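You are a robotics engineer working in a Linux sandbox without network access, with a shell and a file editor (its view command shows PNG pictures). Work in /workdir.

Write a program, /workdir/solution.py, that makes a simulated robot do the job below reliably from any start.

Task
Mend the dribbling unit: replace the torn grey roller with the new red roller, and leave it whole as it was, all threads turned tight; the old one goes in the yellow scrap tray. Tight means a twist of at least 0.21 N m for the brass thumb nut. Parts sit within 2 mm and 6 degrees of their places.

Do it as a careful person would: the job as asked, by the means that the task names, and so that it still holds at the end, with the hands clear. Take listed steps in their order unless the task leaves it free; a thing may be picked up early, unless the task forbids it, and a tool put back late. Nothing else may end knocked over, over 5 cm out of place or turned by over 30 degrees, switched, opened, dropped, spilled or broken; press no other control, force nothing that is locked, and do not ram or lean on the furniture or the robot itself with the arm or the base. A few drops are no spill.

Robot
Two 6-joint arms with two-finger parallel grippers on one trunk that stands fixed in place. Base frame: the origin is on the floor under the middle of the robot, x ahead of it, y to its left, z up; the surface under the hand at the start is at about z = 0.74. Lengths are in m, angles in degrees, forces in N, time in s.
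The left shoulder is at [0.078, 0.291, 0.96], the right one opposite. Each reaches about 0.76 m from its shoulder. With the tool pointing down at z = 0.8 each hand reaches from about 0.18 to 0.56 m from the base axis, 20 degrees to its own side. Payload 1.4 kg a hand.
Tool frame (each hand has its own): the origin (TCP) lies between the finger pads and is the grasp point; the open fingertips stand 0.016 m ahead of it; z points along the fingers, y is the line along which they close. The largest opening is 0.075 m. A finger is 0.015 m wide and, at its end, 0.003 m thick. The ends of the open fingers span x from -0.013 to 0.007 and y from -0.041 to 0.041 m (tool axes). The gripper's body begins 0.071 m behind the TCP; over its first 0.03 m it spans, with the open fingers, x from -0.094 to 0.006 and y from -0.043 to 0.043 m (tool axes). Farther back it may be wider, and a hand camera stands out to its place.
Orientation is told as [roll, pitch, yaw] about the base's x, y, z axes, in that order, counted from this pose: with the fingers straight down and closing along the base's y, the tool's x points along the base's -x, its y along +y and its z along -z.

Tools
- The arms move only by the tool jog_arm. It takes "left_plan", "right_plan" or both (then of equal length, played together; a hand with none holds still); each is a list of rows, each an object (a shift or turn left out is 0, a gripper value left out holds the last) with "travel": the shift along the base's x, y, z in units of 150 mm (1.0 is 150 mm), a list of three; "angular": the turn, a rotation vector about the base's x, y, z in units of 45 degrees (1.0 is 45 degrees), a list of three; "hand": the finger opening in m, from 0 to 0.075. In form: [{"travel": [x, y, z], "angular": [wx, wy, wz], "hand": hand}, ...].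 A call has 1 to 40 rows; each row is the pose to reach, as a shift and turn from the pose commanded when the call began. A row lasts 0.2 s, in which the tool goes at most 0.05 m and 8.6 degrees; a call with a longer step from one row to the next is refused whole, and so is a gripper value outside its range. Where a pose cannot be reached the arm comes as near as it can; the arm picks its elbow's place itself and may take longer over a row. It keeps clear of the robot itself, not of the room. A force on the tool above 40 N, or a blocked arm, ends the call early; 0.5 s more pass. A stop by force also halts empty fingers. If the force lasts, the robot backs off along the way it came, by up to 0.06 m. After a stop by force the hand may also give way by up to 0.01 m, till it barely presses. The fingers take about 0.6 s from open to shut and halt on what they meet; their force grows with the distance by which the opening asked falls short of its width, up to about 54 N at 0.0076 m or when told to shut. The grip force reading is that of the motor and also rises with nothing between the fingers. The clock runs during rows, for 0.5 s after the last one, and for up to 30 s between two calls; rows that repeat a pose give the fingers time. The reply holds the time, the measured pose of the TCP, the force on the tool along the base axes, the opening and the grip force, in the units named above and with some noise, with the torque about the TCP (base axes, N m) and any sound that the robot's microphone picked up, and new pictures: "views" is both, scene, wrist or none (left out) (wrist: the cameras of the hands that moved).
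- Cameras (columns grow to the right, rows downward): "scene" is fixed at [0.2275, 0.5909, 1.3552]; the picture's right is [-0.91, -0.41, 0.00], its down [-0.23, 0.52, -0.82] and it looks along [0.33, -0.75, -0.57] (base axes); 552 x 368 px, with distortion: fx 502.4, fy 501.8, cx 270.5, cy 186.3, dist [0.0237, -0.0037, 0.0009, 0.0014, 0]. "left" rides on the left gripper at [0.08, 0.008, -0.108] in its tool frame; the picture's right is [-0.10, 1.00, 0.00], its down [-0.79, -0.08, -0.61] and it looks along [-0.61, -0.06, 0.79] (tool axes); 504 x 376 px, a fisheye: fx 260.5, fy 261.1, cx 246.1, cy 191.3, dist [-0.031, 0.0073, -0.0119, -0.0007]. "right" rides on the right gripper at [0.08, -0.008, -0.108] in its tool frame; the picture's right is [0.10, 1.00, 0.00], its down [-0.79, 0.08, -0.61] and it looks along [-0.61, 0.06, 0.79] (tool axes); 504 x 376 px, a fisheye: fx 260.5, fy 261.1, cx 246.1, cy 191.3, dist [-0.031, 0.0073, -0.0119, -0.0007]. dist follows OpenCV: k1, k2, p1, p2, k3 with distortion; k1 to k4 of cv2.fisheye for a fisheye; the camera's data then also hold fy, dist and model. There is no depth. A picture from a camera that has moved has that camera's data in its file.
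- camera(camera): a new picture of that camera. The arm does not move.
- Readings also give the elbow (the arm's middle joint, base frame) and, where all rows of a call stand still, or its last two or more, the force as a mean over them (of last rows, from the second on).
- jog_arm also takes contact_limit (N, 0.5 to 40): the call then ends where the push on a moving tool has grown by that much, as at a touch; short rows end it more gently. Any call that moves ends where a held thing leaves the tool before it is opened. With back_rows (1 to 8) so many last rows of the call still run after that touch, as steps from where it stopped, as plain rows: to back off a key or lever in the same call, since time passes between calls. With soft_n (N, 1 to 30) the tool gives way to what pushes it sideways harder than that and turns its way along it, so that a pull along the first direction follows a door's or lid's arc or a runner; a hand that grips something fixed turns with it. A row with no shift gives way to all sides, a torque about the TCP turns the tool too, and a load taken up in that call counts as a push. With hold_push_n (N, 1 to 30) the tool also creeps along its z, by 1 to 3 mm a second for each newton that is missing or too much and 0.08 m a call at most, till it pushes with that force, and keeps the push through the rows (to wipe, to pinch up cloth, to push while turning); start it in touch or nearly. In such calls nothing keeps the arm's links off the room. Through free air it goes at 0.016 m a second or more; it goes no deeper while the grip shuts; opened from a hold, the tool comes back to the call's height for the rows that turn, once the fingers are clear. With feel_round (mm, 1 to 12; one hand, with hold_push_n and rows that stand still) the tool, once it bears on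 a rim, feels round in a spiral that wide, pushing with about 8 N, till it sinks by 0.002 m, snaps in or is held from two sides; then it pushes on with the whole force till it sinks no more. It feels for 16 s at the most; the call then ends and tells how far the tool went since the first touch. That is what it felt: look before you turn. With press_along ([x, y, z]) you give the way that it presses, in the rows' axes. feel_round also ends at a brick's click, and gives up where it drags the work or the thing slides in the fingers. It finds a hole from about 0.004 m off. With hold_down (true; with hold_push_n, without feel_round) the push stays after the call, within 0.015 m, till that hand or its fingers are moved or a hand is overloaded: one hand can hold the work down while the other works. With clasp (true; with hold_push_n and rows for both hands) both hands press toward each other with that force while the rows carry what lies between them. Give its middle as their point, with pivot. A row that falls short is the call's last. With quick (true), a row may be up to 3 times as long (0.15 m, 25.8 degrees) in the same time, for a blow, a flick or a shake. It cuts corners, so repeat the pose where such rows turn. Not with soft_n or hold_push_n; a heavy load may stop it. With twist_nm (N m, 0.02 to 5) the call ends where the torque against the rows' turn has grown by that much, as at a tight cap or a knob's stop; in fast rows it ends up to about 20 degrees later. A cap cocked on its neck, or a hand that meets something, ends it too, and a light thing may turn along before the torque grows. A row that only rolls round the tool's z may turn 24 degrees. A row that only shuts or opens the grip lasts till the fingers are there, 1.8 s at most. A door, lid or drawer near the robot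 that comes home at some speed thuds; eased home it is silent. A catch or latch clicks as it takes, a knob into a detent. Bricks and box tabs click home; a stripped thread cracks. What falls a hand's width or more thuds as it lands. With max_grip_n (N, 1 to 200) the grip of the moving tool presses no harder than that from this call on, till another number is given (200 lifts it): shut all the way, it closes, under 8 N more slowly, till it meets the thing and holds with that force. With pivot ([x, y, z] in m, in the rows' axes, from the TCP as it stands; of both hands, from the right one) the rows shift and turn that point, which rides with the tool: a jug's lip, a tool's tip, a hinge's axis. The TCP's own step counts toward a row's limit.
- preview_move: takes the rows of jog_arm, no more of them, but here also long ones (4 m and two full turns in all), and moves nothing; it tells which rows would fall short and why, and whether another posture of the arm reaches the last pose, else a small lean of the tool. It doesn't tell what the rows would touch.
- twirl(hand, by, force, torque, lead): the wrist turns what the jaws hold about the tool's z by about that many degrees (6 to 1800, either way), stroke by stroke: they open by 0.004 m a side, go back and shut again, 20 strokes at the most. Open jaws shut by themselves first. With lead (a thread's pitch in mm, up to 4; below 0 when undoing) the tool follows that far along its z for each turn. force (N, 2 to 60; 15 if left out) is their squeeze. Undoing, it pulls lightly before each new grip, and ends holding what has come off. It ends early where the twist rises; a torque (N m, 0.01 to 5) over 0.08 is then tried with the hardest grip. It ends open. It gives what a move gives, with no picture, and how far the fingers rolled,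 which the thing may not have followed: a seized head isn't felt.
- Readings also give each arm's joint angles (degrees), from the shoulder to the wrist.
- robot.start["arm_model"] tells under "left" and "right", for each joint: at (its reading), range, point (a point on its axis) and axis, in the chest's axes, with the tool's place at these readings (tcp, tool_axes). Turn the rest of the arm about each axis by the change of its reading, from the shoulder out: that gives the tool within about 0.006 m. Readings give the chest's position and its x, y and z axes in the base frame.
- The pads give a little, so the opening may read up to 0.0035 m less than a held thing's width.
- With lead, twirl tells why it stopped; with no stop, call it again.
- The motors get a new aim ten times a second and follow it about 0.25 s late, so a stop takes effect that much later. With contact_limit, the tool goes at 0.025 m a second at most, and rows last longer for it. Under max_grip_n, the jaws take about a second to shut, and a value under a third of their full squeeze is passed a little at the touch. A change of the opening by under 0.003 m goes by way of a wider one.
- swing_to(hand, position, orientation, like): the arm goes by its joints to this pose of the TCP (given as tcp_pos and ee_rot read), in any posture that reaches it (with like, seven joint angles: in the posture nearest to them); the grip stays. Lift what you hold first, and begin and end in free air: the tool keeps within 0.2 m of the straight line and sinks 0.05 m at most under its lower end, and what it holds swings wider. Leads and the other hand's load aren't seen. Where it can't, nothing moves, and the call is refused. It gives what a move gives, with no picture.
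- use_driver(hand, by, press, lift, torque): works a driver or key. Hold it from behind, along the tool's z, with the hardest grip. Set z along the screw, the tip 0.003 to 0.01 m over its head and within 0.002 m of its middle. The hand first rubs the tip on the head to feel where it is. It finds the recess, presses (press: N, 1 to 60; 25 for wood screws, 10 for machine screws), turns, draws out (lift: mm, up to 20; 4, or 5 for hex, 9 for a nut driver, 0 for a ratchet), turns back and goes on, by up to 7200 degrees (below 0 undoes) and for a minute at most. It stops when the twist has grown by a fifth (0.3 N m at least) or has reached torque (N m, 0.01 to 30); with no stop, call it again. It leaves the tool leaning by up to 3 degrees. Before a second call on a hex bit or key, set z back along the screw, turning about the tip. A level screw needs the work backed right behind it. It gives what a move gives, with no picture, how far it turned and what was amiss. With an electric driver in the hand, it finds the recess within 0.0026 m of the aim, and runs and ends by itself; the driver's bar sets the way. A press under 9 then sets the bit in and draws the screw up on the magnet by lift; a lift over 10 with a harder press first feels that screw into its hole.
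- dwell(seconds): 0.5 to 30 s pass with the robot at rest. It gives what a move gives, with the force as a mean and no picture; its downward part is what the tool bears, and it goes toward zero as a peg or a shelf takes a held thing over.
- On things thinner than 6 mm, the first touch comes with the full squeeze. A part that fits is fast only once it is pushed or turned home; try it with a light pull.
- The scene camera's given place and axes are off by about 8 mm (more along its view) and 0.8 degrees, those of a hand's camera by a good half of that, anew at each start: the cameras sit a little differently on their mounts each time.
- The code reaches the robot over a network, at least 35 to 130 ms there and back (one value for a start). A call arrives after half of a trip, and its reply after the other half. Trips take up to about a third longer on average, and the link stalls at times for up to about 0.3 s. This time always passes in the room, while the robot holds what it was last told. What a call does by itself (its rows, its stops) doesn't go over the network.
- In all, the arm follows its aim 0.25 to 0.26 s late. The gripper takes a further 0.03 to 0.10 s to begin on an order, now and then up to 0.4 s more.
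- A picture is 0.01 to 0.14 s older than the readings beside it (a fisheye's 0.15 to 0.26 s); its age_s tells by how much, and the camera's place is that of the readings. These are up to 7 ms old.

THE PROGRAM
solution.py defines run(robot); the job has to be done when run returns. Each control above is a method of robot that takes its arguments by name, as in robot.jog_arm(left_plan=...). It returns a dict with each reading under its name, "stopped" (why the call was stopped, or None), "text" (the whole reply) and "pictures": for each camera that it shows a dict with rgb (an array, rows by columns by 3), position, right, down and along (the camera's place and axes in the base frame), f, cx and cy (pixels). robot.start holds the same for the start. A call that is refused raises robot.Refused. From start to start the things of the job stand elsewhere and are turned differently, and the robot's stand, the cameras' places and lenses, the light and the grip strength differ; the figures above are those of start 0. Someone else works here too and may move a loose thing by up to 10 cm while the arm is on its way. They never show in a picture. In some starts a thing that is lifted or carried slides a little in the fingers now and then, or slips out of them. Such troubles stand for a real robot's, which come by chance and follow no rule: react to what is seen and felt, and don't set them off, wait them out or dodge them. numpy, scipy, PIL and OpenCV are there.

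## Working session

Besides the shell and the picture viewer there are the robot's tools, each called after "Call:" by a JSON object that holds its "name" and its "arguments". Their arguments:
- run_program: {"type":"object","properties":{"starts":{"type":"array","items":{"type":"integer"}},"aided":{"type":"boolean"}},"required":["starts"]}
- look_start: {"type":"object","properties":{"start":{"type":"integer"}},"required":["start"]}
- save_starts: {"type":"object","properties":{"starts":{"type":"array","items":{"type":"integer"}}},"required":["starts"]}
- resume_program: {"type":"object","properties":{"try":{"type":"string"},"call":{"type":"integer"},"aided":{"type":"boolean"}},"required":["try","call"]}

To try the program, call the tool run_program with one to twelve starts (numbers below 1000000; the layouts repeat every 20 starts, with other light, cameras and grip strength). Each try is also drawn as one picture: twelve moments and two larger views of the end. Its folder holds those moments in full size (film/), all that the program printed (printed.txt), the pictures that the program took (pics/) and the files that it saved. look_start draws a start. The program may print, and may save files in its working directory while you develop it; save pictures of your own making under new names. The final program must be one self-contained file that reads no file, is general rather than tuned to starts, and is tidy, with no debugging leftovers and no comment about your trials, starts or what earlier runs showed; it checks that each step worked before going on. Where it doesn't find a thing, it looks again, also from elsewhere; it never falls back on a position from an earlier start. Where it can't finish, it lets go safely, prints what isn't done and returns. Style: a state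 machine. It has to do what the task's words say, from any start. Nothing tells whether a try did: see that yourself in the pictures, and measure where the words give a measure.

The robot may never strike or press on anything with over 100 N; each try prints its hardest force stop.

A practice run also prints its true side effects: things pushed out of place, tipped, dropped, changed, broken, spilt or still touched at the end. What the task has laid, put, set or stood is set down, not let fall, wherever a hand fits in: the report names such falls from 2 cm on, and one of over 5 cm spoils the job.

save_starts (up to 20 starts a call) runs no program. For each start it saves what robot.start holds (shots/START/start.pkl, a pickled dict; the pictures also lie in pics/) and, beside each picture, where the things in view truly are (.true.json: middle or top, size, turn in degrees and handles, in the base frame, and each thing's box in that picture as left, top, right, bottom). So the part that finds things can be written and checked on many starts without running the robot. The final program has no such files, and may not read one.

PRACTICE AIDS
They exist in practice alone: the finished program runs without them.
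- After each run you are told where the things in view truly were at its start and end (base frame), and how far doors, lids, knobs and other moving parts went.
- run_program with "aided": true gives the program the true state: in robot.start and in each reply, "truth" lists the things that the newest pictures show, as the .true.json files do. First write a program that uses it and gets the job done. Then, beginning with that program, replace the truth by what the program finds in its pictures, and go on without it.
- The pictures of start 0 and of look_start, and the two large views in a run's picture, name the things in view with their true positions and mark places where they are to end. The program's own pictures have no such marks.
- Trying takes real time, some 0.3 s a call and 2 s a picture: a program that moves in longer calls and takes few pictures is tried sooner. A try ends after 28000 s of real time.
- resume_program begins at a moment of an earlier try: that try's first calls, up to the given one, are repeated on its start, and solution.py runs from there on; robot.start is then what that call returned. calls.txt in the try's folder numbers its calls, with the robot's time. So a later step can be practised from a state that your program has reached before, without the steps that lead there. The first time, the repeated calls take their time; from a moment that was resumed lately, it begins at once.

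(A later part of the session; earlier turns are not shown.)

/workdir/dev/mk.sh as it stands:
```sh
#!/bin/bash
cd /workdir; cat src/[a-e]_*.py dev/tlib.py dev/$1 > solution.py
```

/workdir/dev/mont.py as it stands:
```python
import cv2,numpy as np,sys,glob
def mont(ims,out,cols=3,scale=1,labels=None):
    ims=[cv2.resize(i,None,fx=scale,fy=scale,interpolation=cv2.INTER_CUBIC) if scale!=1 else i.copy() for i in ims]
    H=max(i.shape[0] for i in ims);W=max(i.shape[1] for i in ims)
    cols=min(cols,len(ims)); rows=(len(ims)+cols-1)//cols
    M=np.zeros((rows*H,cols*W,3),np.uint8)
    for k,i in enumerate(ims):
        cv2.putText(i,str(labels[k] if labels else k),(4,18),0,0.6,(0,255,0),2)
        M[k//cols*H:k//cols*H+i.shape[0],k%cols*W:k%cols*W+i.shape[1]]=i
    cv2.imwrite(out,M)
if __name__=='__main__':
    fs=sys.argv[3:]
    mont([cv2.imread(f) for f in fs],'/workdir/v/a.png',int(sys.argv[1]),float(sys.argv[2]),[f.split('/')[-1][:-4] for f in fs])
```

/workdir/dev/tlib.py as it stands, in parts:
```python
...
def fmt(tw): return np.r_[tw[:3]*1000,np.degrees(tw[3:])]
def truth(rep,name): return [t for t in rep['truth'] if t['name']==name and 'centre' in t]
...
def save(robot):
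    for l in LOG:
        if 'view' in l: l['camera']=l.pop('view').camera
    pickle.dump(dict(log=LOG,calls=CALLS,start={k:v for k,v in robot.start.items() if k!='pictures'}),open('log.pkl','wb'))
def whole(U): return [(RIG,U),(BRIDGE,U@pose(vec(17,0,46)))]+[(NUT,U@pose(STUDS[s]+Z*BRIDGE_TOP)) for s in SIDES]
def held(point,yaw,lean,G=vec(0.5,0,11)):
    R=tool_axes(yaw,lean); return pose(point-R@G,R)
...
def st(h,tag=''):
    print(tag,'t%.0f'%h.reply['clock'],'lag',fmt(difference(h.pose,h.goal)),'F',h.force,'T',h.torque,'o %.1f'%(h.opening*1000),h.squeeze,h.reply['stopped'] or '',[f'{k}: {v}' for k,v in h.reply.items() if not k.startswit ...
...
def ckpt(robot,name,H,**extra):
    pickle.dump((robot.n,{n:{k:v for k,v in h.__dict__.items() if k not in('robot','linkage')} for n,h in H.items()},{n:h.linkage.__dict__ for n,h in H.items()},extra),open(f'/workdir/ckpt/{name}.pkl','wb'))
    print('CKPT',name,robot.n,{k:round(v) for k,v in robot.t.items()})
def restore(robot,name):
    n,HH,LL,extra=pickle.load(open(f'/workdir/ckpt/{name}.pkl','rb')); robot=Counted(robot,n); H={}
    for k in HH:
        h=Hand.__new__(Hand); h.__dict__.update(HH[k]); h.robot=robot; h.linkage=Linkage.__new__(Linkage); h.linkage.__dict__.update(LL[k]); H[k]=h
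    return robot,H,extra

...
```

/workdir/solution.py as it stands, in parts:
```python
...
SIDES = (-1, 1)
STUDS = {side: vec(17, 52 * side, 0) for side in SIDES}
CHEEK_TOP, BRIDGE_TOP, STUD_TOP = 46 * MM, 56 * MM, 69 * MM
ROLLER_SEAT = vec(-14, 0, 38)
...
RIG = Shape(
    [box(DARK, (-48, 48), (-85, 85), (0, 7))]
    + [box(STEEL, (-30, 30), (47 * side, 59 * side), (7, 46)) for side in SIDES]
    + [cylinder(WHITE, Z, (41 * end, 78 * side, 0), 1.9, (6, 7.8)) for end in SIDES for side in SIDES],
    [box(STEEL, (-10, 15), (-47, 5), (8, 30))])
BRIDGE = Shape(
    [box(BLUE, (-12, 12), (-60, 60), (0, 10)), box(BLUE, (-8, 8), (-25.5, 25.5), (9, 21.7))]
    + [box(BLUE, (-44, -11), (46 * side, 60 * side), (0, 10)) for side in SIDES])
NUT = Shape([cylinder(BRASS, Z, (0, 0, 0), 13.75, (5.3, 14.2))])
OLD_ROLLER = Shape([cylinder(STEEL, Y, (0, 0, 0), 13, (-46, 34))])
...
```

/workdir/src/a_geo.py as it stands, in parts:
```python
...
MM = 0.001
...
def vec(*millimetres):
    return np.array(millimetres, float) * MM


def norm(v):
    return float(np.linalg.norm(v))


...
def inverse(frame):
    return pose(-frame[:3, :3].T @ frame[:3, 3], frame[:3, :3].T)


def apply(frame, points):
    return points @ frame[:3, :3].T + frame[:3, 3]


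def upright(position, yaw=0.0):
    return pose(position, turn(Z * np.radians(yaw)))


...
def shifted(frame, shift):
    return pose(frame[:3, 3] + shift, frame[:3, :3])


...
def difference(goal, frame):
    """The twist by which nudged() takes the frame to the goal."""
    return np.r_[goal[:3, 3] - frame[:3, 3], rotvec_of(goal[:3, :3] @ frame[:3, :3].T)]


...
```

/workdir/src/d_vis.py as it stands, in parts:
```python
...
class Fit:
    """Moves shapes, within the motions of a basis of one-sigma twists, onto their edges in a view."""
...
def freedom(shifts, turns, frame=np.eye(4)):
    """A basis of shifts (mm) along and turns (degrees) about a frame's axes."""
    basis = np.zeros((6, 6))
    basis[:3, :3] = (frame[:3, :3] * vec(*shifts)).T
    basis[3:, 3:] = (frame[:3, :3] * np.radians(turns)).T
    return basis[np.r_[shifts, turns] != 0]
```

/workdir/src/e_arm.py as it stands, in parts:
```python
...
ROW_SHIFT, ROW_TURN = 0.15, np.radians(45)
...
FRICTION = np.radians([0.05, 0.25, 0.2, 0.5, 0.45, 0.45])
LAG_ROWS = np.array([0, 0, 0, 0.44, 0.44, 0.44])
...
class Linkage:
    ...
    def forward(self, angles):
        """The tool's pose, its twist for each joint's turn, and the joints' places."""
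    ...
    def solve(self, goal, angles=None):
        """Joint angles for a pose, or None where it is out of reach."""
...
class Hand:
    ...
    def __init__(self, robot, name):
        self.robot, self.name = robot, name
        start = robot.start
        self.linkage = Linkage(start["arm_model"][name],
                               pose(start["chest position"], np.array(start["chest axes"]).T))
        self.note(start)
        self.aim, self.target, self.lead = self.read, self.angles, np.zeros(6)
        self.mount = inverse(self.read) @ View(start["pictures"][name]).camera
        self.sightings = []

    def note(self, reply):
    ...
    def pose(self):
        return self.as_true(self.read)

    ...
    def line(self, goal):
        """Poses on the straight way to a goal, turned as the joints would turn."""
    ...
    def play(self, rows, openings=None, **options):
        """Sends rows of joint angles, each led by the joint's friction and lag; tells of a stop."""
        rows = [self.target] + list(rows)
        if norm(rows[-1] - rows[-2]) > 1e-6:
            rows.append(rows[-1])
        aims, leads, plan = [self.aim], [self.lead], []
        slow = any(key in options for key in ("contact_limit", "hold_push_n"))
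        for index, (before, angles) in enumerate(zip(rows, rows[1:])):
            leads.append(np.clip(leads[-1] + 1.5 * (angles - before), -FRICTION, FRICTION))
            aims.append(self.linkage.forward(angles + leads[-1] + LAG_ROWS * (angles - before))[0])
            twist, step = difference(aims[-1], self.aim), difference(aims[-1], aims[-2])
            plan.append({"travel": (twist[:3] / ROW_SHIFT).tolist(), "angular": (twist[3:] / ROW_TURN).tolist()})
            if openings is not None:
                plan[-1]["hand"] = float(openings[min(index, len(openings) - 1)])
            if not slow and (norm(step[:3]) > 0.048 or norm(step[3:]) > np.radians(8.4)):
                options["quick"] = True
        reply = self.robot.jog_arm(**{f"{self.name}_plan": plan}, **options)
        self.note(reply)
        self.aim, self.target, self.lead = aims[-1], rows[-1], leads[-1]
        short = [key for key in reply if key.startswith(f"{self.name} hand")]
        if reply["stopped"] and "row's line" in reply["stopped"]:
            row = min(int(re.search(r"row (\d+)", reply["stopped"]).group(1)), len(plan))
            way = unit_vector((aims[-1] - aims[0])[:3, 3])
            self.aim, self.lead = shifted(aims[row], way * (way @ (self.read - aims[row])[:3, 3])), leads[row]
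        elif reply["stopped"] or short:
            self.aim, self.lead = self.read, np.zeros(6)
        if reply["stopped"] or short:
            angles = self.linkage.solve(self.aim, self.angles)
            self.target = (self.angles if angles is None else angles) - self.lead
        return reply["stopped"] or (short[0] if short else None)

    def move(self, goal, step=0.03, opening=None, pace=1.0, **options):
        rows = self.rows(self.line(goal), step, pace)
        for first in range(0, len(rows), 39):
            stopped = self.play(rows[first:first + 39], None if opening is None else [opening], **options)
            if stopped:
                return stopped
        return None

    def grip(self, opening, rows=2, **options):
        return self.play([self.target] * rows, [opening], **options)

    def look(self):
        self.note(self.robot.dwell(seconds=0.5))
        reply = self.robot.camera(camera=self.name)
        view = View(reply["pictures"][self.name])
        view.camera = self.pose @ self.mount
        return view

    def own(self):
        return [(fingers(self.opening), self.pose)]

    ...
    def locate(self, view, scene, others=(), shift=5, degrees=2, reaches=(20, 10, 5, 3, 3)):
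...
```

```bash
cd /workdir && python3 - <<'EOF'
p='src/e_arm.py'; s=open(p).read()
s=s.replace("self.aim, self.target, self.lead = self.read, self.angles, np.zeros(6)","self.aim, self.target, self.lead, self.bias = self.read, self.angles, np.zeros(6), np.zeros(6)")
s=s.replace("aims.append(self.linkage.forward(angles + leads[-1] + LAG_ROWS * (angles - before))[0])","aims.append(self.linkage.forward(angles + self.bias + leads[-1] + LAG_ROWS * (angles - before))[0])")
s=s.replace("self.aim, self.lead = self.read, np.zeros(6)\n        if","self.aim, self.lead, self.bias = self.read, np.zeros(6), np.zeros(6)\n        if")
s=s.replace("self.target = (self.angles if angles is None else angles) - self.lead","self.target = (self.angles if angles is None else angles) - self.lead - self.bias")
s=s.replace("""        rows = self.rows(self.line(goal), step, pace)
""","""        if norm(difference(goal, self.goal)[:3]) > 0.06:
            self.bias = np.zeros(6)
        rows = self.rows(self.line(goal), step, pace)
""")
s=s.replace("""    def grip(self""","""    def settle(self, goal, within=0.3 * MM):
        \"\"\"Creeps onto a goal in free air, joint by joint, until the readings agree with it.\"\"\"
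        self.move(goal, 0.01)
        for _ in range(4):
            print('   settle',fmt(difference(goal, self.pose)))
            if norm(difference(goal, self.pose) * [1, 1, 1, 0.04, 0.04, 0.04]) < within:
                break
            error = self.target - self.linkage.solve(self.read, self.target)
            off = np.abs(error) > 0.15 * FRICTION
            self.bias = self.bias + error * (off & (error * self.lead > 0.5 * FRICTION * np.abs(error)))
            self.lead = np.where(off, np.sign(error) * FRICTION, self.lead)
            self.play([self.target])

    def grip(self""")
open(p,'w').write(s)
p='dev/tlib.py'; s=open(p).read()
s=s.replace("def whole(U): return [(RIG,U),(BRIDGE,U@pose(vec(17,0,46)))]+[(NUT,U@pose(STUDS[s]+Z*BRIDGE_TOP)) for s in SIDES]","def whole(U): return [(RIG,U),(OLD_ROLLER,U@ROLLER_SEAT),(BRIDGE,U@BRIDGE_SEAT)]+[(NUT,U@NUT_SEATS[s]) for s in SIDES]")
s=s.replace("h.__dict__.update(HH[k]);","h.bias=np.zeros(6); h.__dict__.update(HH[k]);")
open(p,'w').write(s)
EOF
cat > dev/p12.py <<'EOF'
def tp(h,name): return [(np.array(t['centre'])*1000,t['yaw'],t['tilt']) for t in truth(h.reply,name)]
def see(h,shape,T,B,others=(),reach=(24,12,6,3,3),tag=''):
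    v=h.look(tag); f=Fit(v,[(shape,T)],h.own()+list(others),B,T[:3,3],reach); print('see',tag,'%.2f'%f.match,fmt(f.amounts@B)); return f.motion@T
def pick(h,shape,T,grasp,wide,shut):
    h.move(shifted(T@grasp,Z*0.1),opening=wide); h.move(shifted(T@grasp,Z*0.04))
    T=see(h,shape,T,freedom((6,6,1.5),(0,0,4)),tag='hover')
    h.move(shifted(T@grasp,Z*0.018)); T=see(h,shape,T,freedom((2,2,1),(0,0,2)),tag='low',reach=(10,5,3,3))
    h.move(T@grasp,step=0.006); st(h,'at'); h.grip(shut); st(h,'gripped')
    rel=inverse(h.pose)@T
    h.move(shifted(T@grasp,Z*0.03),step=0.01)
    T2=see(h,shape,h.pose@rel,freedom((1.5,1.5,1.5),(1,3,1),h.pose),tag='held',reach=(10,5,3,3))
    h.move(shifted(T@grasp,Z*0.1))
    return inverse(h.pose)@T2
def hover(h,shape,rel,seat,scene,heights):
    for z in heights:
        g=shifted(seat,Z*z*MM)@inverse(rel); h.settle(g); v=h.look('over'); f=h.locate(v,scene,[(shape,h.pose@rel)]); print('locate %.2f'%f.match,fmt(f.amounts@freedom([5]*3,[2]*3)),fmt(h.offset))
        T=h.pose@rel; B=freedom((.7,.7,.7),(.5,1,.5),h.pose); f=Fit(v,[(shape,T)],h.own()+scene,B,T[:3,3],(6,3,3)); print('in hand %.2f'%f.match,fmt(f.amounts@B)); rel=inverse(h.pose)@f.motion@T
    h.settle(shifted(seat,Z*z*MM)@inverse(rel))
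    return rel
def lower(h,rel,seat,name,z=-6):
    h.move(shifted(seat,Z*z*MM)@inverse(rel),step=0.002,contact_limit=4); st(h,'lowered'); print('part off',fmt(difference(h.pose@rel,seat)),tp(h,name))
def run(robot):
  robot,H,E=restore(robot,'bare54')
  try:
    U=E['U']; h=H['left']; h.note(robot.start); print([(t['name'],t['centre'],t['yaw'],t['tilt']) for t in robot.start['truth'] if 'tilt' in t])
    h.move(shifted(h.goal,Z*0.05))
    S=[(RIG,U)]
    T=upright([0.404,0.235,0.753],16)
    rel=pick(h,NEW_ROLLER,T,held(vec(0,12,0),-90,25,vec(0,0,11)),0.045,0.018)
    seat=U@ROLLER_SEAT; h.move(shifted(seat,Z*0.075)@inverse(rel))
    rel=hover(h,NEW_ROLLER,rel,seat,S,(45,25)); lower(h,rel,seat,'new red roller'); h.look('roller seated'); h.grip(0.034); print(tp(h,'new red roller'))
    h.move(shifted(h.goal,Z*0.04),step=0.01); h.look('roller left'); print(tp(h,'new red roller')); h.move(shifted(h.goal,Z*0.05))
    S.append((NEW_ROLLER,seat))
    rel=pick(h,BRIDGE,pose([0.407,-0.021,0.74]),held(vec(0,0,18.5),0,30),0.07,0.04)
    seat=U@BRIDGE_SEAT; h.move(shifted(seat,Z*0.06)@inverse(rel))
    rel=hover(h,BRIDGE,rel,seat,S,(40,29)); lower(h,rel,seat,'blue clamp bridge'); h.look('bridge seated'); h.grip(0.062); print(tp(h,'blue clamp bridge'))
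    h.move(shifted(h.goal,Z*0.04),step=0.01); h.look('bridge left'); print(tp(h,'blue clamp bridge')); h.move(shifted(h.goal,Z*0.03))
    S.append((BRIDGE,seat))
    ckpt(robot,'bridged54',H,U=U)
    rel=pick(h,NUT,pose([0.429,0.14,0.74]),held(vec(0,0,9.5),0,30),0.045,0.018)
    seat=U@NUT_SEATS[1]; h.move(shifted(seat,Z*0.06)@inverse(rel))
    rel=hover(h,NUT,rel,seat,S,(30,19)); lower(h,rel,seat,'brass thumb nut',0); h.look('nut seated')
    ckpt(robot,'nuton54',H,U=U,rel=rel)
  finally:
    save(robot)
EOF
dev/mk.sh p12.py; python3 -c "import solution"
```

```text
(no output)
```

Call:
{"name": "resume_program", "arguments": {"try": "014_start7", "call": 199, "aided": true}}

```text
start 7: the program crashed; ended at 495 s after 41 calls; force stops 0; side effects: none; picture: runs/015_start7/film.png
truly, at the start (base frame, m): new red roller middle [0.404, 0.235, 0.753], turned -74.0 degrees; blue clamp bridge middle [0.541, 0.1, 0.797], turned -90.0 degrees; brass thumb nut middle [0.557, 0.152, 0.803], turned -90.0 degrees; brass thumb nut middle [0.557, 0.048, 0.803], turned -90.0 degrees; torn grey roller middle [0.526, 0.1, 0.778], turned -90.0 degrees; yellow scrap tray top [0.55, -0.16, 0.744], turned -90.0 degrees; sponge middle [0.29, 0.32, 0.756]; yellow scrap tray middle [0.55, -0.16, 0.757], turned -90.0 degrees; orange ball middle [0.54, 0.45, 0.765], turned -90.0 degrees
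truly, at the end (base frame, m): new red roller middle [0.523, 0.111, 0.776], turned -93.0 degrees; blue clamp bridge middle [0.394, -0.017, 0.751], turned -90.0 degrees; brass thumb nut middle [0.429, 0.14, 0.747], turned -65.0 degrees; brass thumb nut middle [0.429, 0.08, 0.747], turned -26.0 degrees; torn grey roller middle [0.347, 0.143, 0.753], turned -89.0 degrees; yellow scrap tray top [0.55, -0.16, 0.744], turned -90.0 degrees; leaflet middle [0.799, 0.076, 0.873], turned -96.0 degrees; yellow scrap tray middle [0.55, -0.16, 0.757], turned -90.0 degrees; sponge middle [0.29, 0.32, 0.756]; orange ball middle [0.54, 0.45, 0.765], turned -90.0 degrees

   settle [  1.71  -0.18   1.64  -0.14  -0.57  -0.16]
   settle [ -0.18  -1.08   0.23   0.05   0.15  -0.09]
locate 0.65 [ -0.96  -1.29   0.31   0.03   0.11  -0.12] [  0.71   0.21   0.45   1.21  -1.44  -0.55]
in hand 0.08 [ -1.60   0.20  -0.24   0.51   0.00  -0.47]
   settle [ -1.81  -0.11  -0.22   0.07   0.60   0.02]
   settle [ -1.04   1.13  -2.01  -0.03   0.42   0.20]
   settle [  0.28  -0.42  -0.22  -0.11  -0.20  -0.10]
   settle [  2.42   0.26   2.17  -0.01  -0.57   0.08]
locate 0.67 [  1.26   1.40   1.05  -0.10  -0.01   0.25] [ -0.71  -1.47  -0.55   1.32  -1.41  -0.83]
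in hand 0.12 [ -0.96  -0.94   0.62   0.91   0.00  -0.28]
   settle [  1.19  -0.35   1.67  -0.12  -0.02   0.06]
   settle [  1.09  -0.15   1.27   0.08  -0.01   0.07]
   settle [ -0.71   0.85  -2.13   0.08  -0.01   0.07]
   settle [ -0.11  -0.95  -0.93  -0.01  -0.19  -0.14]
lowered t489 lag [  1.00  -0.68   2.55  -0.12  -0.15   0.13] F [ -7.20   1.20  -1.40] T [  0.00  -0.03   0.02] o 24.9 53.4 stopped in row 2 (left hand): the force on the tool changed by as much as was asked; the commanded pose now lies on the row's line, as far along as the tool got ["stopped in row 2 (left hand): the force on the tool changed by as much as was asked; the commanded pose now lies on the row's line, as far along as the tool got"]
part off [  2.41  -1.19  25.69  -0.18  -0.35   0.11] [(array([530.00, 103.00, 874.00]), -89.0, 2)]
[(array([523.00, 111.00, 776.00]), -93.0, 29)]
[(array([523.00, 111.00, 776.00]), -93.0, 29)]
Traceback (most recent call last):
  File "solution.py", line 772, in run
    h.move(shifted(h.goal,Z*0.04),step=0.01); h.look('roller left'); print(tp(h,'new red roller')); h.move(shifted(h.goal,Z*0.05))
                                                                                                    ~~~~~~^^^^^^^^^^^^^^^^^^^^^^^^
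  File "solution.py", line 631, in move
    rows = self.rows(self.line(goal), step, pace)
                     ~~~~~~~~~^^^^^^
  File "solution.py", line 588, in line
    start, end = self.goal, self.joints(goal)
                            ~~~~~~~~~~~^^^^^^
  File "solution.py", line 571, in joints
    raise Trouble(f"the {self.name} hand cannot reach {goal[:3, 3].round(3)}")
<run_path>.Trouble: the left hand cannot reach [  0.53   0.12   0.97]
```

```bash
cd /workdir && head -40 runs/015_start7/printed.txt | cut -c1-260; cd dev; python3 mont.py 4 1 ../runs/015_start7/pics/*left.png; ls ../runs/015_start7/pics/
```

```text
[('new red roller', [0.404, 0.235, 0.753], -74.0, 0), ('blue clamp bridge', [0.394, -0.017, 0.751], -90.0, 0), ('brass thumb nut', [0.429, 0.14, 0.747], -65.0, 0), ('brass thumb nut', [0.429, 0.08, 0.747], -26.0, 0), ('torn grey roller', [0.347, 0.143, 0.753],
see hover 0.61 [ -1.78  -1.43  -0.67   0.00   0.00   0.16]
see low 0.63 [ -0.39  -0.90   0.24   0.00   0.00  -0.12]
at t461 lag [ -0.07   0.89  -2.34   0.17   0.03  -0.00] F [ -0.70   0.70   2.00] T [ -0.03   0.02  -0.03] o 44.5 0.1  
gripped t463 lag [ -0.27   1.09  -2.44   0.17   0.03   0.10] F [ -0.50  -0.30   0.90] T [ -0.01   0.01  -0.02] o 24.9 53.4  
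see held 0.56 [  0.22   0.26   0.36  -0.01  -0.00   0.13]
   settle [ -1.10  -0.18   1.85  -0.06   0.14   0.21]
   settle [  0.62  -0.48   0.13  -0.15  -0.22   0.07]
   settle [  1.71  -0.18   1.64  -0.14  -0.57  -0.16]
   settle [ -0.18  -1.08   0.23   0.05   0.15  -0.09]
locate 0.65 [ -0.96  -1.29   0.31   0.03   0.11  -0.12] [  0.71   0.21   0.45   1.21  -1.44  -0.55]
in hand 0.08 [ -1.60   0.20  -0.24   0.51   0.00  -0.47]
   settle [ -1.81  -0.11  -0.22   0.07   0.60   0.02]
   settle [ -1.04   1.13  -2.01  -0.03   0.42   0.20]
   settle [  0.28  -0.42  -0.22  -0.11  -0.20  -0.10]
   settle [  2.42   0.26   2.17  -0.01  -0.57   0.08]
locate 0.67 [  1.26   1.40   1.05  -0.10  -0.01   0.25] [ -0.71  -1.47  -0.55   1.32  -1.41  -0.83]
in hand 0.12 [ -0.96  -0.94   0.62   0.91   0.00  -0.28]
   settle [  1.19  -0.35   1.67  -0.12  -0.02   0.06]
   settle [  1.09  -0.15   1.27   0.08  -0.01   0.07]
   settle [ -0.71   0.85  -2.13   0.08  -0.01   0.07]
   settle [ -0.11  -0.95  -0.93  -0.01  -0.19  -0.14]
lowered t489 lag [  1.00  -0.68   2.55  -0.12  -0.15   0.13] F [ -7.20   1.20  -1.40] T [  0.00  -0.03   0.02] o 24.9 53.4 stopped in row 2 (left hand): the force on the tool changed by as much as was asked; the commanded pose now lies on the row's line, as fa
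part off [  2.41  -1.19  25.69  -0.18  -0.35   0.11] [(array([530.00, 103.00, 874.00]), -89.0, 2)]
[(array([523.00, 111.00, 776.00]), -93.0, 29)]
[(array([523.00, 111.00, 776.00]), -93.0, 29)]
Traceback (most recent call last):
  File "solution.py", line 772, in run
    h.move(shifted(h.goal,Z*0.04),step=0.01); h.look('roller left'); print(tp(h,'new red roller')); h.move(shifted(h.goal,Z*0.05))
                                                                                                    ~~~~~~^^^^^^^^^^^^^^^^^^^^^^^^
  File "solution.py", line 631, in move
    rows = self.rows(self.line(goal), step, pace)
                     ~~~~~~~~~^^^^^^
  File "solution.py", line 588, in line
    start, end = self.goal, self.joints(goal)
                            ~~~~~~~~~~~^^^^^^
240_left.json
240_left.png
245_left.json
245_left.png
248_left.json
248_left.png
254_left.json
254_left.png
263_left.json
263_left.png
270_left.json
270_left.png
278_left.json
278_left.png
283_left.json
283_left.png
```

View /workdir/v/a.png

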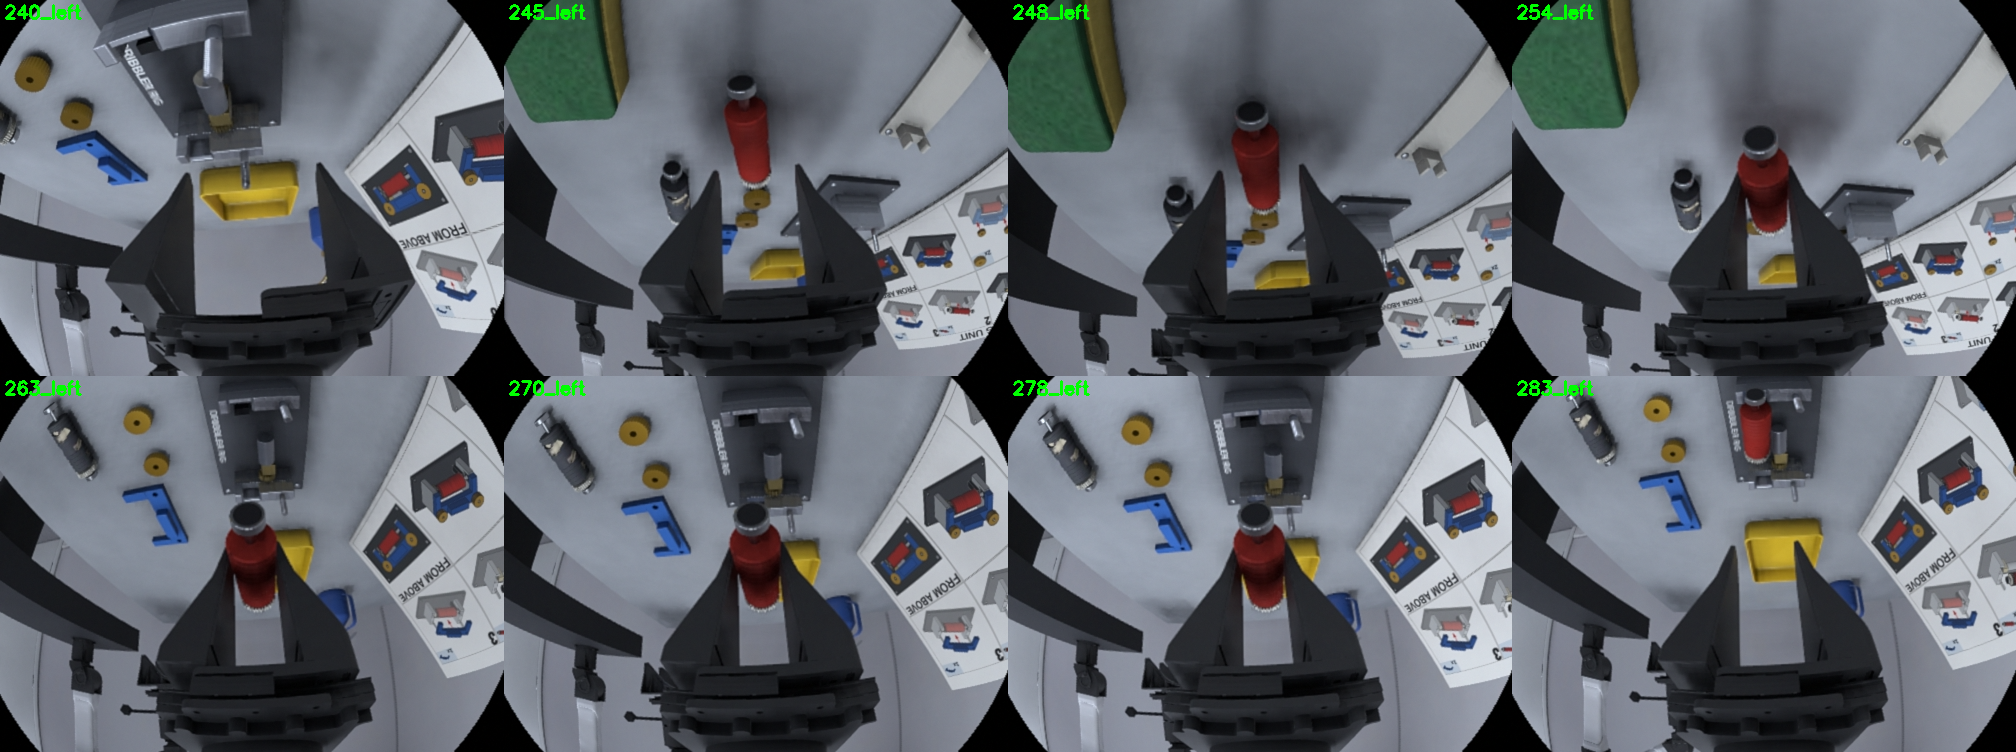

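```bash
cd /workdir && cat > dev/p13.py <<'EOF'
def raw(h,q,rows=1):
    aim=h.linkage.forward(q)[0]; tw=difference(aim,h.aim)
    r=h.robot.jog_arm(left_plan=[{"travel":(tw[:3]/ROW_SHIFT).tolist(),"angular":(tw[3:]/ROW_TURN).tolist()}]*rows); h.aim=aim; h.note(r)
def run(robot):
  robot,H,E=restore(robot,'bare54')
  out=[]
  try:
    U=E['U']; h=H['left']; h.note(robot.start); S=[(RIG,U)]
    h.move(shifted(h.goal,Z*0.05)); h.move(held(apply(U,vec(17,52,90)),0,30))
    q0=h.target.copy()
    seq=[0,-1.2]+list(np.arange(-1.1,1.21,0.1))+list(np.arange(1.1,-1.21,-0.1))+[0,-1.2,0,0,0,1.2,0,0,0,-3,0,0,3,0,0]
    for k,a in enumerate(seq):
        raw(h,q0+np.radians(a)*np.array([0.5,1,-1,1,1,1])*[1,.7,.7,1,1,1])
        q=h.linkage.solve(h.read,q0); rec=dict(a=a,q=q-q0,read=h.read,F=h.force,T=h.torque,angles=h.angles-q0)
        if k%4==1 or k>48:
            v=h.look(); f=h.locate(v,S); rec['err']=h.sightings[-1][1]; rec['q2']=h.linkage.solve(h.read,q0)-q0
        print('%.1f'%a,np.degrees(rec['q']),h.force,h.torque,fmt(rec['err']) if 'err' in rec else '',np.degrees(rec['q2']-rec['q']) if 'err' in rec else '')
        out.append(rec)
  finally:
    save(robot); pickle.dump(out,open('sysid.pkl','wb'))
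EOF
dev/mk.sh p13.py
```

```text
(no output)
```

Call:
{"name": "resume_program", "arguments": {"try": "014_start7", "call": 199, "aided": true}}

```text
start 7: the program ran to its end; ended at 556 s after 123 calls; force stops 0; side effects: none; picture: runs/016_start7/film.png
truly, at the start (base frame, m): new red roller middle [0.404, 0.235, 0.753], turned -74.0 degrees; blue clamp bridge middle [0.541, 0.1, 0.797], turned -90.0 degrees; brass thumb nut middle [0.557, 0.152, 0.803], turned -90.0 degrees; brass thumb nut middle [0.557, 0.048, 0.803], turned -90.0 degrees; torn grey roller middle [0.526, 0.1, 0.778], turned -90.0 degrees; yellow scrap tray top [0.55, -0.16, 0.744], turned -90.0 degrees; sponge middle [0.29, 0.32, 0.756]; yellow scrap tray middle [0.55, -0.16, 0.757], turned -90.0 degrees; orange ball middle [0.54, 0.45, 0.765], turned -90.0 degrees
truly, at the end (base frame, m): new red roller middle [0.404, 0.235, 0.753], turned -74.0 degrees; blue clamp bridge middle [0.394, -0.017, 0.751], turned -90.0 degrees; brass thumb nut middle [0.429, 0.14, 0.747], turned -65.0 degrees; brass thumb nut middle [0.429, 0.08, 0.747], turned -26.0 degrees; torn grey roller middle [0.347, 0.143, 0.753], turned -89.0 degrees; yellow scrap tray top [0.55, -0.16, 0.744], turned -90.0 degrees; leaflet middle [0.799, 0.076, 0.873], turned -96.0 degrees; orange ball middle [0.54, 0.45, 0.765], turned -90.0 degrees; sponge middle [0.29, 0.32, 0.756]; yellow scrap tray middle [0.55, -0.16, 0.757], turned -90.0 degrees
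  1.60  -0.80  -1.90] [  0.03   0.02   0.03] [ -2.35  -1.99   1.62   1.25  -0.81  -0.46] [ -0.01  -0.09   0.14  -0.18  -0.08  -0.03]
0.0 [ -0.15   0.01  -0.21  -0.43  -0.65  -0.47] [ -1.10   0.90   1.10] [ -0.07  -0.01  -0.05] [ -1.26   0.38   2.56   0.98  -1.02  -0.40] [  0.07  -0.07   0.07   0.01   0.03   0.06]
0.0 [ -0.08  -0.07  -0.09  -0.46  -0.62  -0.41] [ -0.80   0.80   1.00] [ -0.02  -0.04  -0.06] [ -1.21   0.26   2.60   1.00  -0.98  -0.43] [  0.00   0.01   0.01  -0.02   0.00   0.00]
0.0 [ -0.08  -0.05  -0.07  -0.49  -0.62  -0.41] [ -1.20   0.30  -0.10] [ -0.05  -0.01  -0.05] [ -1.21   0.28   2.49   1.00  -0.93  -0.45] [  0.01   0.01  -0.01   0.01   0.01   0.01]
1.2 [  0.45   0.45  -0.23   0.10   0.46   0.46] [ -5.30   1.80   0.60] [ -0.01  -0.02  -0.08] [ -1.19   0.10   2.84   1.03  -0.96  -0.37] [  0.03   0.18  -0.33   0.43   0.24   0.25]
0.0 [  0.04   0.56  -0.36   0.59   0.27   0.43] [  5.10  -2.40  -1.80] [ -0.01   0.03   0.03] [ -2.12  -1.23   1.45   1.08  -0.92  -0.55] [  0.06   0.00   0.08   0.05   0.09   0.07]
0.0 [  0.11   0.49  -0.12   0.46   0.39   0.50] [  4.60  -1.70  -0.70] [  0.01   0.02   0.02] [ -2.08  -1.19   1.56   1.17  -0.82  -0.50] [ -0.03  -0.06   0.08  -0.06  -0.11  -0.03]
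0.0 [  0.08   0.43  -0.04   0.40   0.28   0.47] [  4.90  -1.60  -1.30] [  0.03   0.05   0.04] [ -2.12  -1.15   1.63   1.17  -0.84  -0.49] [  0.00  -0.01  -0.01   0.02   0.00   0.00]
-3.0 [ -1.43  -1.64   2.07  -2.36  -2.25  -2.20] [  5.30  -1.40   0.10] [  0.04   0.03   0.04] [ -2.07  -1.18   1.79   1.10  -0.82  -0.53] [ -0.04  -0.07   0.05  -0.35  -0.29  -0.34]
0.0 [ -0.14  -0.16   0.07  -0.79  -0.83  -0.76] [ -3.60   1.50  -0.20] [ -0.05  -0.06  -0.02] [ -1.29   0.01   2.87   1.03  -0.90  -0.41] [  0.04  -0.01   0.08   0.10   0.28   0.24]
0.0 [ -0.08  -0.16   0.14  -0.68  -0.54  -0.51] [ -3.50   1.20   0.40] [ -0.04  -0.02   0.00] [ -1.30   0.02   2.82   1.03  -0.91  -0.38] [  0.00   0.00   0.00   0.00   0.00   0.00]
3.0 [  1.26   1.93  -2.14   2.25   1.82   2.07] [ -2.90   1.00   0.70] [ -0.08  -0.01  -0.06] [ -1.27  -0.01   2.54   0.93  -1.03  -0.51] [  0.07   0.04  -0.00   0.37   0.52   0.48]
0.0 [  0.05   0.58  -0.28   0.75   0.76   0.74] [  5.00  -1.90  -0.80] [  0.03   0.02   0.07] [ -2.32  -1.37   1.45   1.14  -0.85  -0.51] [ -0.02  -0.09   0.10  -0.34  -0.37  -0.33]
0.0 [  0.02   0.49  -0.18   0.42   0.38   0.41] [  3.90  -1.50  -1.40] [  0.03   0.06   0.06] [ -2.29  -1.34   1.52   1.13  -0.87  -0.52] [  0.00  -0.01  -0.01   0.02   0.00   0.00]
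```

```bash
cd /workdir; cat runs/016_start7/printed.txt | cut -c1-220
```

```text
0.0 [ -0.06   0.24   0.16  -0.52   0.07   0.38] [  5.10  -1.00  -0.80] [ -0.03   0.01   0.00]  
-1.2 [ -0.62  -0.48   0.99  -1.00  -0.93  -0.69] [  4.50  -1.80   0.10] [  0.01   0.05   0.05] [ -2.37  -2.01   1.87   1.20  -0.88  -0.46] [ -0.01   0.04  -0.06   0.00  -0.10  -0.19]
-1.1 [ -0.64  -0.53   1.09  -1.17  -1.01  -0.89] [  4.10  -2.20  -0.20] [  0.00   0.04   0.01]  
-1.0 [ -0.61  -0.50   1.09  -1.10  -1.02  -0.85] [  5.10  -1.80  -0.80] [  0.02   0.03   0.05]  
-0.9 [ -0.39  -0.48   1.00  -1.21  -0.91  -0.78] [ -1.90   0.90  -1.10] [ -0.01  -0.01  -0.01]  
-0.8 [ -0.45  -0.42   0.53  -1.11  -0.90  -0.79] [ -3.70   1.30  -0.30] [ -0.03  -0.06  -0.01] [ -1.88  -0.61   2.39   1.07  -0.92  -0.41] [ -0.00   0.01  -0.05   0.03  -0.00  -0.00]
-0.7 [ -0.49  -0.42   0.48  -1.10  -1.02  -0.83] [ -3.30   1.80  -0.70] [  0.01   0.01   0.02]  
-0.6 [ -0.40  -0.40   0.47  -1.08  -0.93  -0.83] [ -1.60   0.00   0.20] [  0.00  -0.04   0.00]  
-0.5 [ -0.40  -0.40   0.47  -1.08  -0.93  -0.83] [ -1.50   0.10   0.20] [ -0.03   0.00   0.00]  
-0.4 [ -0.35  -0.35   0.10  -0.76  -0.95  -0.70] [ -1.10   0.90   1.00] [ -0.04  -0.06  -0.04] [ -1.27   0.25   2.98   1.07  -0.98  -0.33] [  0.00  -0.01   0.06  -0.05   0.00   0.00]
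-0.3 [ -0.30  -0.34   0.14  -0.79  -0.83  -0.65] [ -1.20   0.10   1.50] [ -0.01  -0.01  -0.06]  
-0.2 [ -0.25  -0.28   0.08  -0.71  -0.93  -0.60] [ -3.90   1.70   0.40] [ -0.03  -0.05  -0.03]  
-0.1 [ -0.25  -0.28   0.08  -0.71  -0.93  -0.60] [ -3.70   1.60   0.50] [ -0.03  -0.02  -0.05]  
0.0 [ -0.24  -0.32   0.17  -0.76  -0.93  -0.59] [  0.40  -0.30   0.80] [ -0.05  -0.04  -0.02] [ -1.15   0.29   2.72   0.95  -0.96  -0.47] [  0.04   0.02   0.01   0.01   0.11   0.04]
0.1 [  0.05   0.11  -0.46  -0.04  -0.56  -0.53] [ -6.20   1.10   0.60] [ -0.05  -0.04  -0.07]  
0.2 [  0.12   0.03  -0.14  -0.07  -0.18  -0.26] [  1.70  -0.40   0.70] [ -0.03   0.00  -0.04]  
0.3 [  0.14   0.04  -0.13  -0.04  -0.02  -0.14] [  0.60  -0.50   1.80] [  0.00   0.01  -0.04]  
0.4 [  0.21   0.02   0.14  -0.08   0.00  -0.14] [  2.40  -0.10   0.70] [  0.00   0.02  -0.05] [ -1.47   0.44   2.44   0.98  -0.92  -0.38] [  0.00  -0.01   0.05  -0.03   0.00   0.00]
0.5 [  0.21   0.08   0.06   0.04  -0.02  -0.12] [  2.70   0.20   0.20] [ -0.02   0.07  -0.05]  
0.6 [  0.35   0.08  -0.09  -0.07   0.17  -0.13] [ -5.00   3.40   0.10] [ -0.05  -0.05  -0.07]  
0.7 [  0.43   0.41  -0.50   0.30   0.44   0.33] [ -5.40   1.80   0.20] [  0.00  -0.02  -0.07]  
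0.8 [  0.38   0.39  -0.50   0.43   0.43   0.39] [ -4.10   1.10  -0.30] [ -0.09  -0.04  -0.04] [ -1.49  -0.09   2.63   0.96  -0.99  -0.44] [  0.01   0.03  -0.05   0.02   0.00   0.01]
0.9 [  0.43   0.44  -0.57   0.45   0.46   0.44] [ -3.10   1.40   0.20] [ -0.02   0.00  -0.03]  
1.0 [  0.43   0.44  -0.57   0.45   0.46   0.44] [ -3.00   1.90  -0.20] [ -0.05  -0.01  -0.04]  
1.1 [  0.41   0.46  -0.50   0.45   0.42   0.44] [  0.60   0.20   0.50] [  0.00  -0.02  -0.04]  
1.2 [  0.47   0.45  -0.47   0.45   0.44   0.49] [ -0.10  -0.40   1.30] [ -0.06   0.04  -0.06] [ -1.40   0.37   2.63   1.01  -0.96  -0.36] [ -0.00   0.01   0.01  -0.02  -0.00  -0.00]
1.1 [  0.47   0.45  -0.41   0.38   0.44   0.49] [ -0.60   0.30   1.80] [  0.00   0.01  -0.02]  
1.0 [  0.46   0.53  -0.57   0.56   0.41   0.50] [  0.00  -0.40   0.10] [ -0.04   0.00  -0.05]  
0.9 [  0.46   0.46  -0.43   0.39   0.44   0.48] [ -4.70   1.30  -0.40] [ -0.09  -0.01  -0.03]  
0.8 [  0.46   0.49  -0.49   0.43   0.44   0.49] [ -3.40   1.90   0.60] [  0.00   0.00  -0.04] [ -1.56   0.18   2.56   1.02  -0.96  -0.37] [  0.00   0.00   0.00   0.00   0.00   0.00]
0.7 [  0.38   0.50  -0.54   0.46   0.45   0.50] [ -0.50   0.60   0.20] [ -0.02  -0.03  -0.04]  
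0.6 [  0.44   0.51  -0.79   0.62   0.50   0.54] [ -4.40   2.00   0.30] [ -0.04  -0.06  -0.03]  
0.5 [  0.27   0.36  -0.15   0.52   0.41   0.45] [  3.50  -1.20   0.60] [  0.03   0.02  -0.01]  
0.4 [  0.28   0.40  -0.20   0.63   0.38   0.48] [  2.90  -1.20   0.50] [  0.00   0.06   0.01] [ -1.85  -1.22   2.04   1.07  -0.97  -0.52] [  0.00  -0.01   0.05  -0.03   0.00   0.00]
0.3 [  0.26   0.36  -0.13   0.49   0.40   0.44] [ -1.30   0.00  -0.40] [  0.01   0.05   0.01]  
0.2 [  0.24   0.44  -0.36   0.65   0.39   0.43] [ -1.70   0.80  -0.90] [  0.04  -0.01   0.01]  
0.1 [  0.09   0.39  -0.04   0.45   0.29   0.30] [  4.60  -2.50  -1.30] [  0.02   0.02   0.02]  
-0.0 [  0.11   0.32   0.12   0.17   0.36   0.29] [  3.60  -2.40   0.00] [  0.05   0.05   0.02] [ -2.34  -1.63   1.66   1.11  -0.87  -0.53] [  0.00   0.00   0.00   0.00   0.00   0.00]
-0.1 [  0.10   0.34   0.07   0.20   0.36   0.29] [  0.30   0.40  -0.70] [  0.00   0.01   0.07]  
-0.2 [  0.00   0.33   0.05   0.21   0.31   0.19] [  2.30  -1.30  -1.50] [  0.03   0.05   0.05]  
-0.3 [ -0.12   0.08   0.35  -0.16  -0.07   0.22] [  5.20  -2.40  -0.70] [  0.02  -0.01   0.05]  
-0.4 [ -0.17   0.11   0.28  -0.12  -0.10   0.17] [  4.30  -1.90  -0.80] [  0.01   0.02   0.09] [ -2.36  -2.15   1.61   1.10  -0.91  -0.58] [  0.00  -0.02   0.04  -0.02   0.00   0.00]
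-0.5 [ -0.17   0.08   0.30  -0.12  -0.10   0.17] [  3.60  -0.80  -0.60] [  0.01   0.05   0.05]  
-0.6 [ -0.22   0.04   0.37  -0.19  -0.21   0.13] [  4.10  -1.90  -1.60] [  0.01   0.03   0.03]  
-0.7 [ -0.29  -0.03   0.52  -0.43  -0.46  -0.40] [  1.30  -0.50  -1.30] [  0.03   0.03   0.04]  
-0.8 [ -0.29  -0.02   0.45  -0.37  -0.45  -0.40] [  0.90  -0.10  -1.80] [  0.02   0.03   0.08] [ -2.44  -1.68   1.57   1.14  -0.89  -0.56] [  0.01   0.02  -0.06   0.04   0.00   0.01]
-0.9 [ -0.34   0.02   0.24  -0.20  -0.48  -0.44] [  1.40  -0.60  -1.40] [ -0.01  -0.03   0.04]  
-1.0 [ -0.45  -0.26   0.61  -0.71  -0.83  -0.43] [  5.50  -3.30  -0.70] [ -0.01   0.03   0.04]  
-1.1 [ -0.55  -0.24   0.58  -0.71  -0.88  -0.51] [  5.90  -1.80  -1.00] [  0.03   0.04   0.02]  
-1.2 [ -0.56  -0.25   0.60  -0.72  -0.88  -0.52] [  4.20  -1.40  -0.60] [  0.01   0.06   0.05] [ -2.51  -1.89   1.60   1.17  -0.88  -0.49] [ -0.03  -0.03   0.05  -0.06  -0.11  -0.03]
0.0 [ -0.19  -0.18   0.22  -0.71  -0.77  -0.51] [ -3.60   2.30   0.90] [ -0.02  -0.05  -0.05] [ -1.28   0.34   2.69   0.96  -0.98  -0.43] [  0.07   0.06  -0.09   0.10   0.22   0.07]
-1.2 [ -0.64  -0.25   0.54  -0.60  -1.04  -0.76] [  1.60  -0.80  -1.90] [  0.03   0.02   0.03] [ -2.35  -1.99   1.62   1.25  -0.81  -0.46] [ -0.01  -0.09   0.14  -0.18  -0.08  -0.03]
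0.0 [ -0.15   0.01  -0.21  -0.43  -0.65  -0.47] [ -1.10   0.90   1.10] [ -0.07  -0.01  -0.05] [ -1.26   0.38   2.56   0.98  -1.02  -0.40] [  0.07  -0.07   0.07   0.01   0.03   0.06]
0.0 [ -0.08  -0.07  -0.09  -0.46  -0.62  -0.41] [ -0.80   0.80   1.00] [ -0.02  -0.04  -0.06] [ -1.21   0.26   2.60   1.00  -0.98  -0.43] [  0.00   0.01   0.01  -0.02   0.00   0.00]
0.0 [ -0.08  -0.05  -0.07  -0.49  -0.62  -0.41] [ -1.20   0.30  -0.10] [ -0.05  -0.01  -0.05] [ -1.21   0.28   2.49   1.00  -0.93  -0.45] [  0.01   0.01  -0.01   0.01   0.01   0.01]
1.2 [  0.45   0.45  -0.23   0.10   0.46   0.46] [ -5.30   1.80   0.60] [ -0.01  -0.02  -0.08] [ -1.19   0.10   2.84   1.03  -0.96  -0.37] [  0.03   0.18  -0.33   0.43   0.24   0.25]
0.0 [  0.04   0.56  -0.36   0.59   0.27   0.43] [  5.10  -2.40  -1.80] [ -0.01   0.03   0.03] [ -2.12  -1.23   1.45   1.08  -0.92  -0.55] [  0.06   0.00   0.08   0.05   0.09   0.07]
0.0 [  0.11   0.49  -0.12   0.46   0.39   0.50] [  4.60  -1.70  -0.70] [  0.01   0.02   0.02] [ -2.08  -1.19   1.56   1.17  -0.82  -0.50] [ -0.03  -0.06   0.08  -0.06  -0.11  -0.03]
0.0 [  0.08   0.43  -0.04   0.40   0.28   0.47] [  4.90  -1.60  -1.30] [  0.03   0.05   0.04] [ -2.12  -1.15   1.63   1.17  -0.84  -0.49] [  0.00  -0.01  -0.01   0.02   0.00   0.00]
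-3.0 [ -1.43  -1.64   2.07  -2.36  -2.25  -2.20] [  5.30  -1.40   0.10] [  0.04   0.03   0.04] [ -2.07  -1.18   1.79   1.10  -0.82  -0.53] [ -0.04  -0.07   0.05  -0.35  -0.29  -0.34]
0.0 [ -0.14  -0.16   0.07  -0.79  -0.83  -0.76] [ -3.60   1.50  -0.20] [ -0.05  -0.06  -0.02] [ -1.29   0.01   2.87   1.03  -0.90  -0.41] [  0.04  -0.01   0.08   0.10   0.28   0.24]
0.0 [ -0.08  -0.16   0.14  -0.68  -0.54  -0.51] [ -3.50   1.20   0.40] [ -0.04  -0.02   0.00] [ -1.30   0.02   2.82   1.03  -0.91  -0.38] [  0.00   0.00   0.00   0.00   0.00   0.00]
3.0 [  1.26   1.93  -2.14   2.25   1.82   2.07] [ -2.90   1.00   0.70] [ -0.08  -0.01  -0.06] [ -1.27  -0.01   2.54   0.93  -1.03  -0.51] [  0.07   0.04  -0.00   0.37   0.52   0.48]
0.0 [  0.05   0.58  -0.28   0.75   0.76   0.74] [  5.00  -1.90  -0.80] [  0.03   0.02   0.07] [ -2.32  -1.37   1.45   1.14  -0.85  -0.51] [ -0.02  -0.09   0.10  -0.34  -0.37  -0.33]
0.0 [  0.02   0.49  -0.18   0.42   0.38   0.41] [  3.90  -1.50  -1.40] [  0.03   0.06   0.06] [ -2.29  -1.34   1.52   1.13  -0.87  -0.52] [  0.00  -0.01  -0.01   0.02   0.00   0.00]
```

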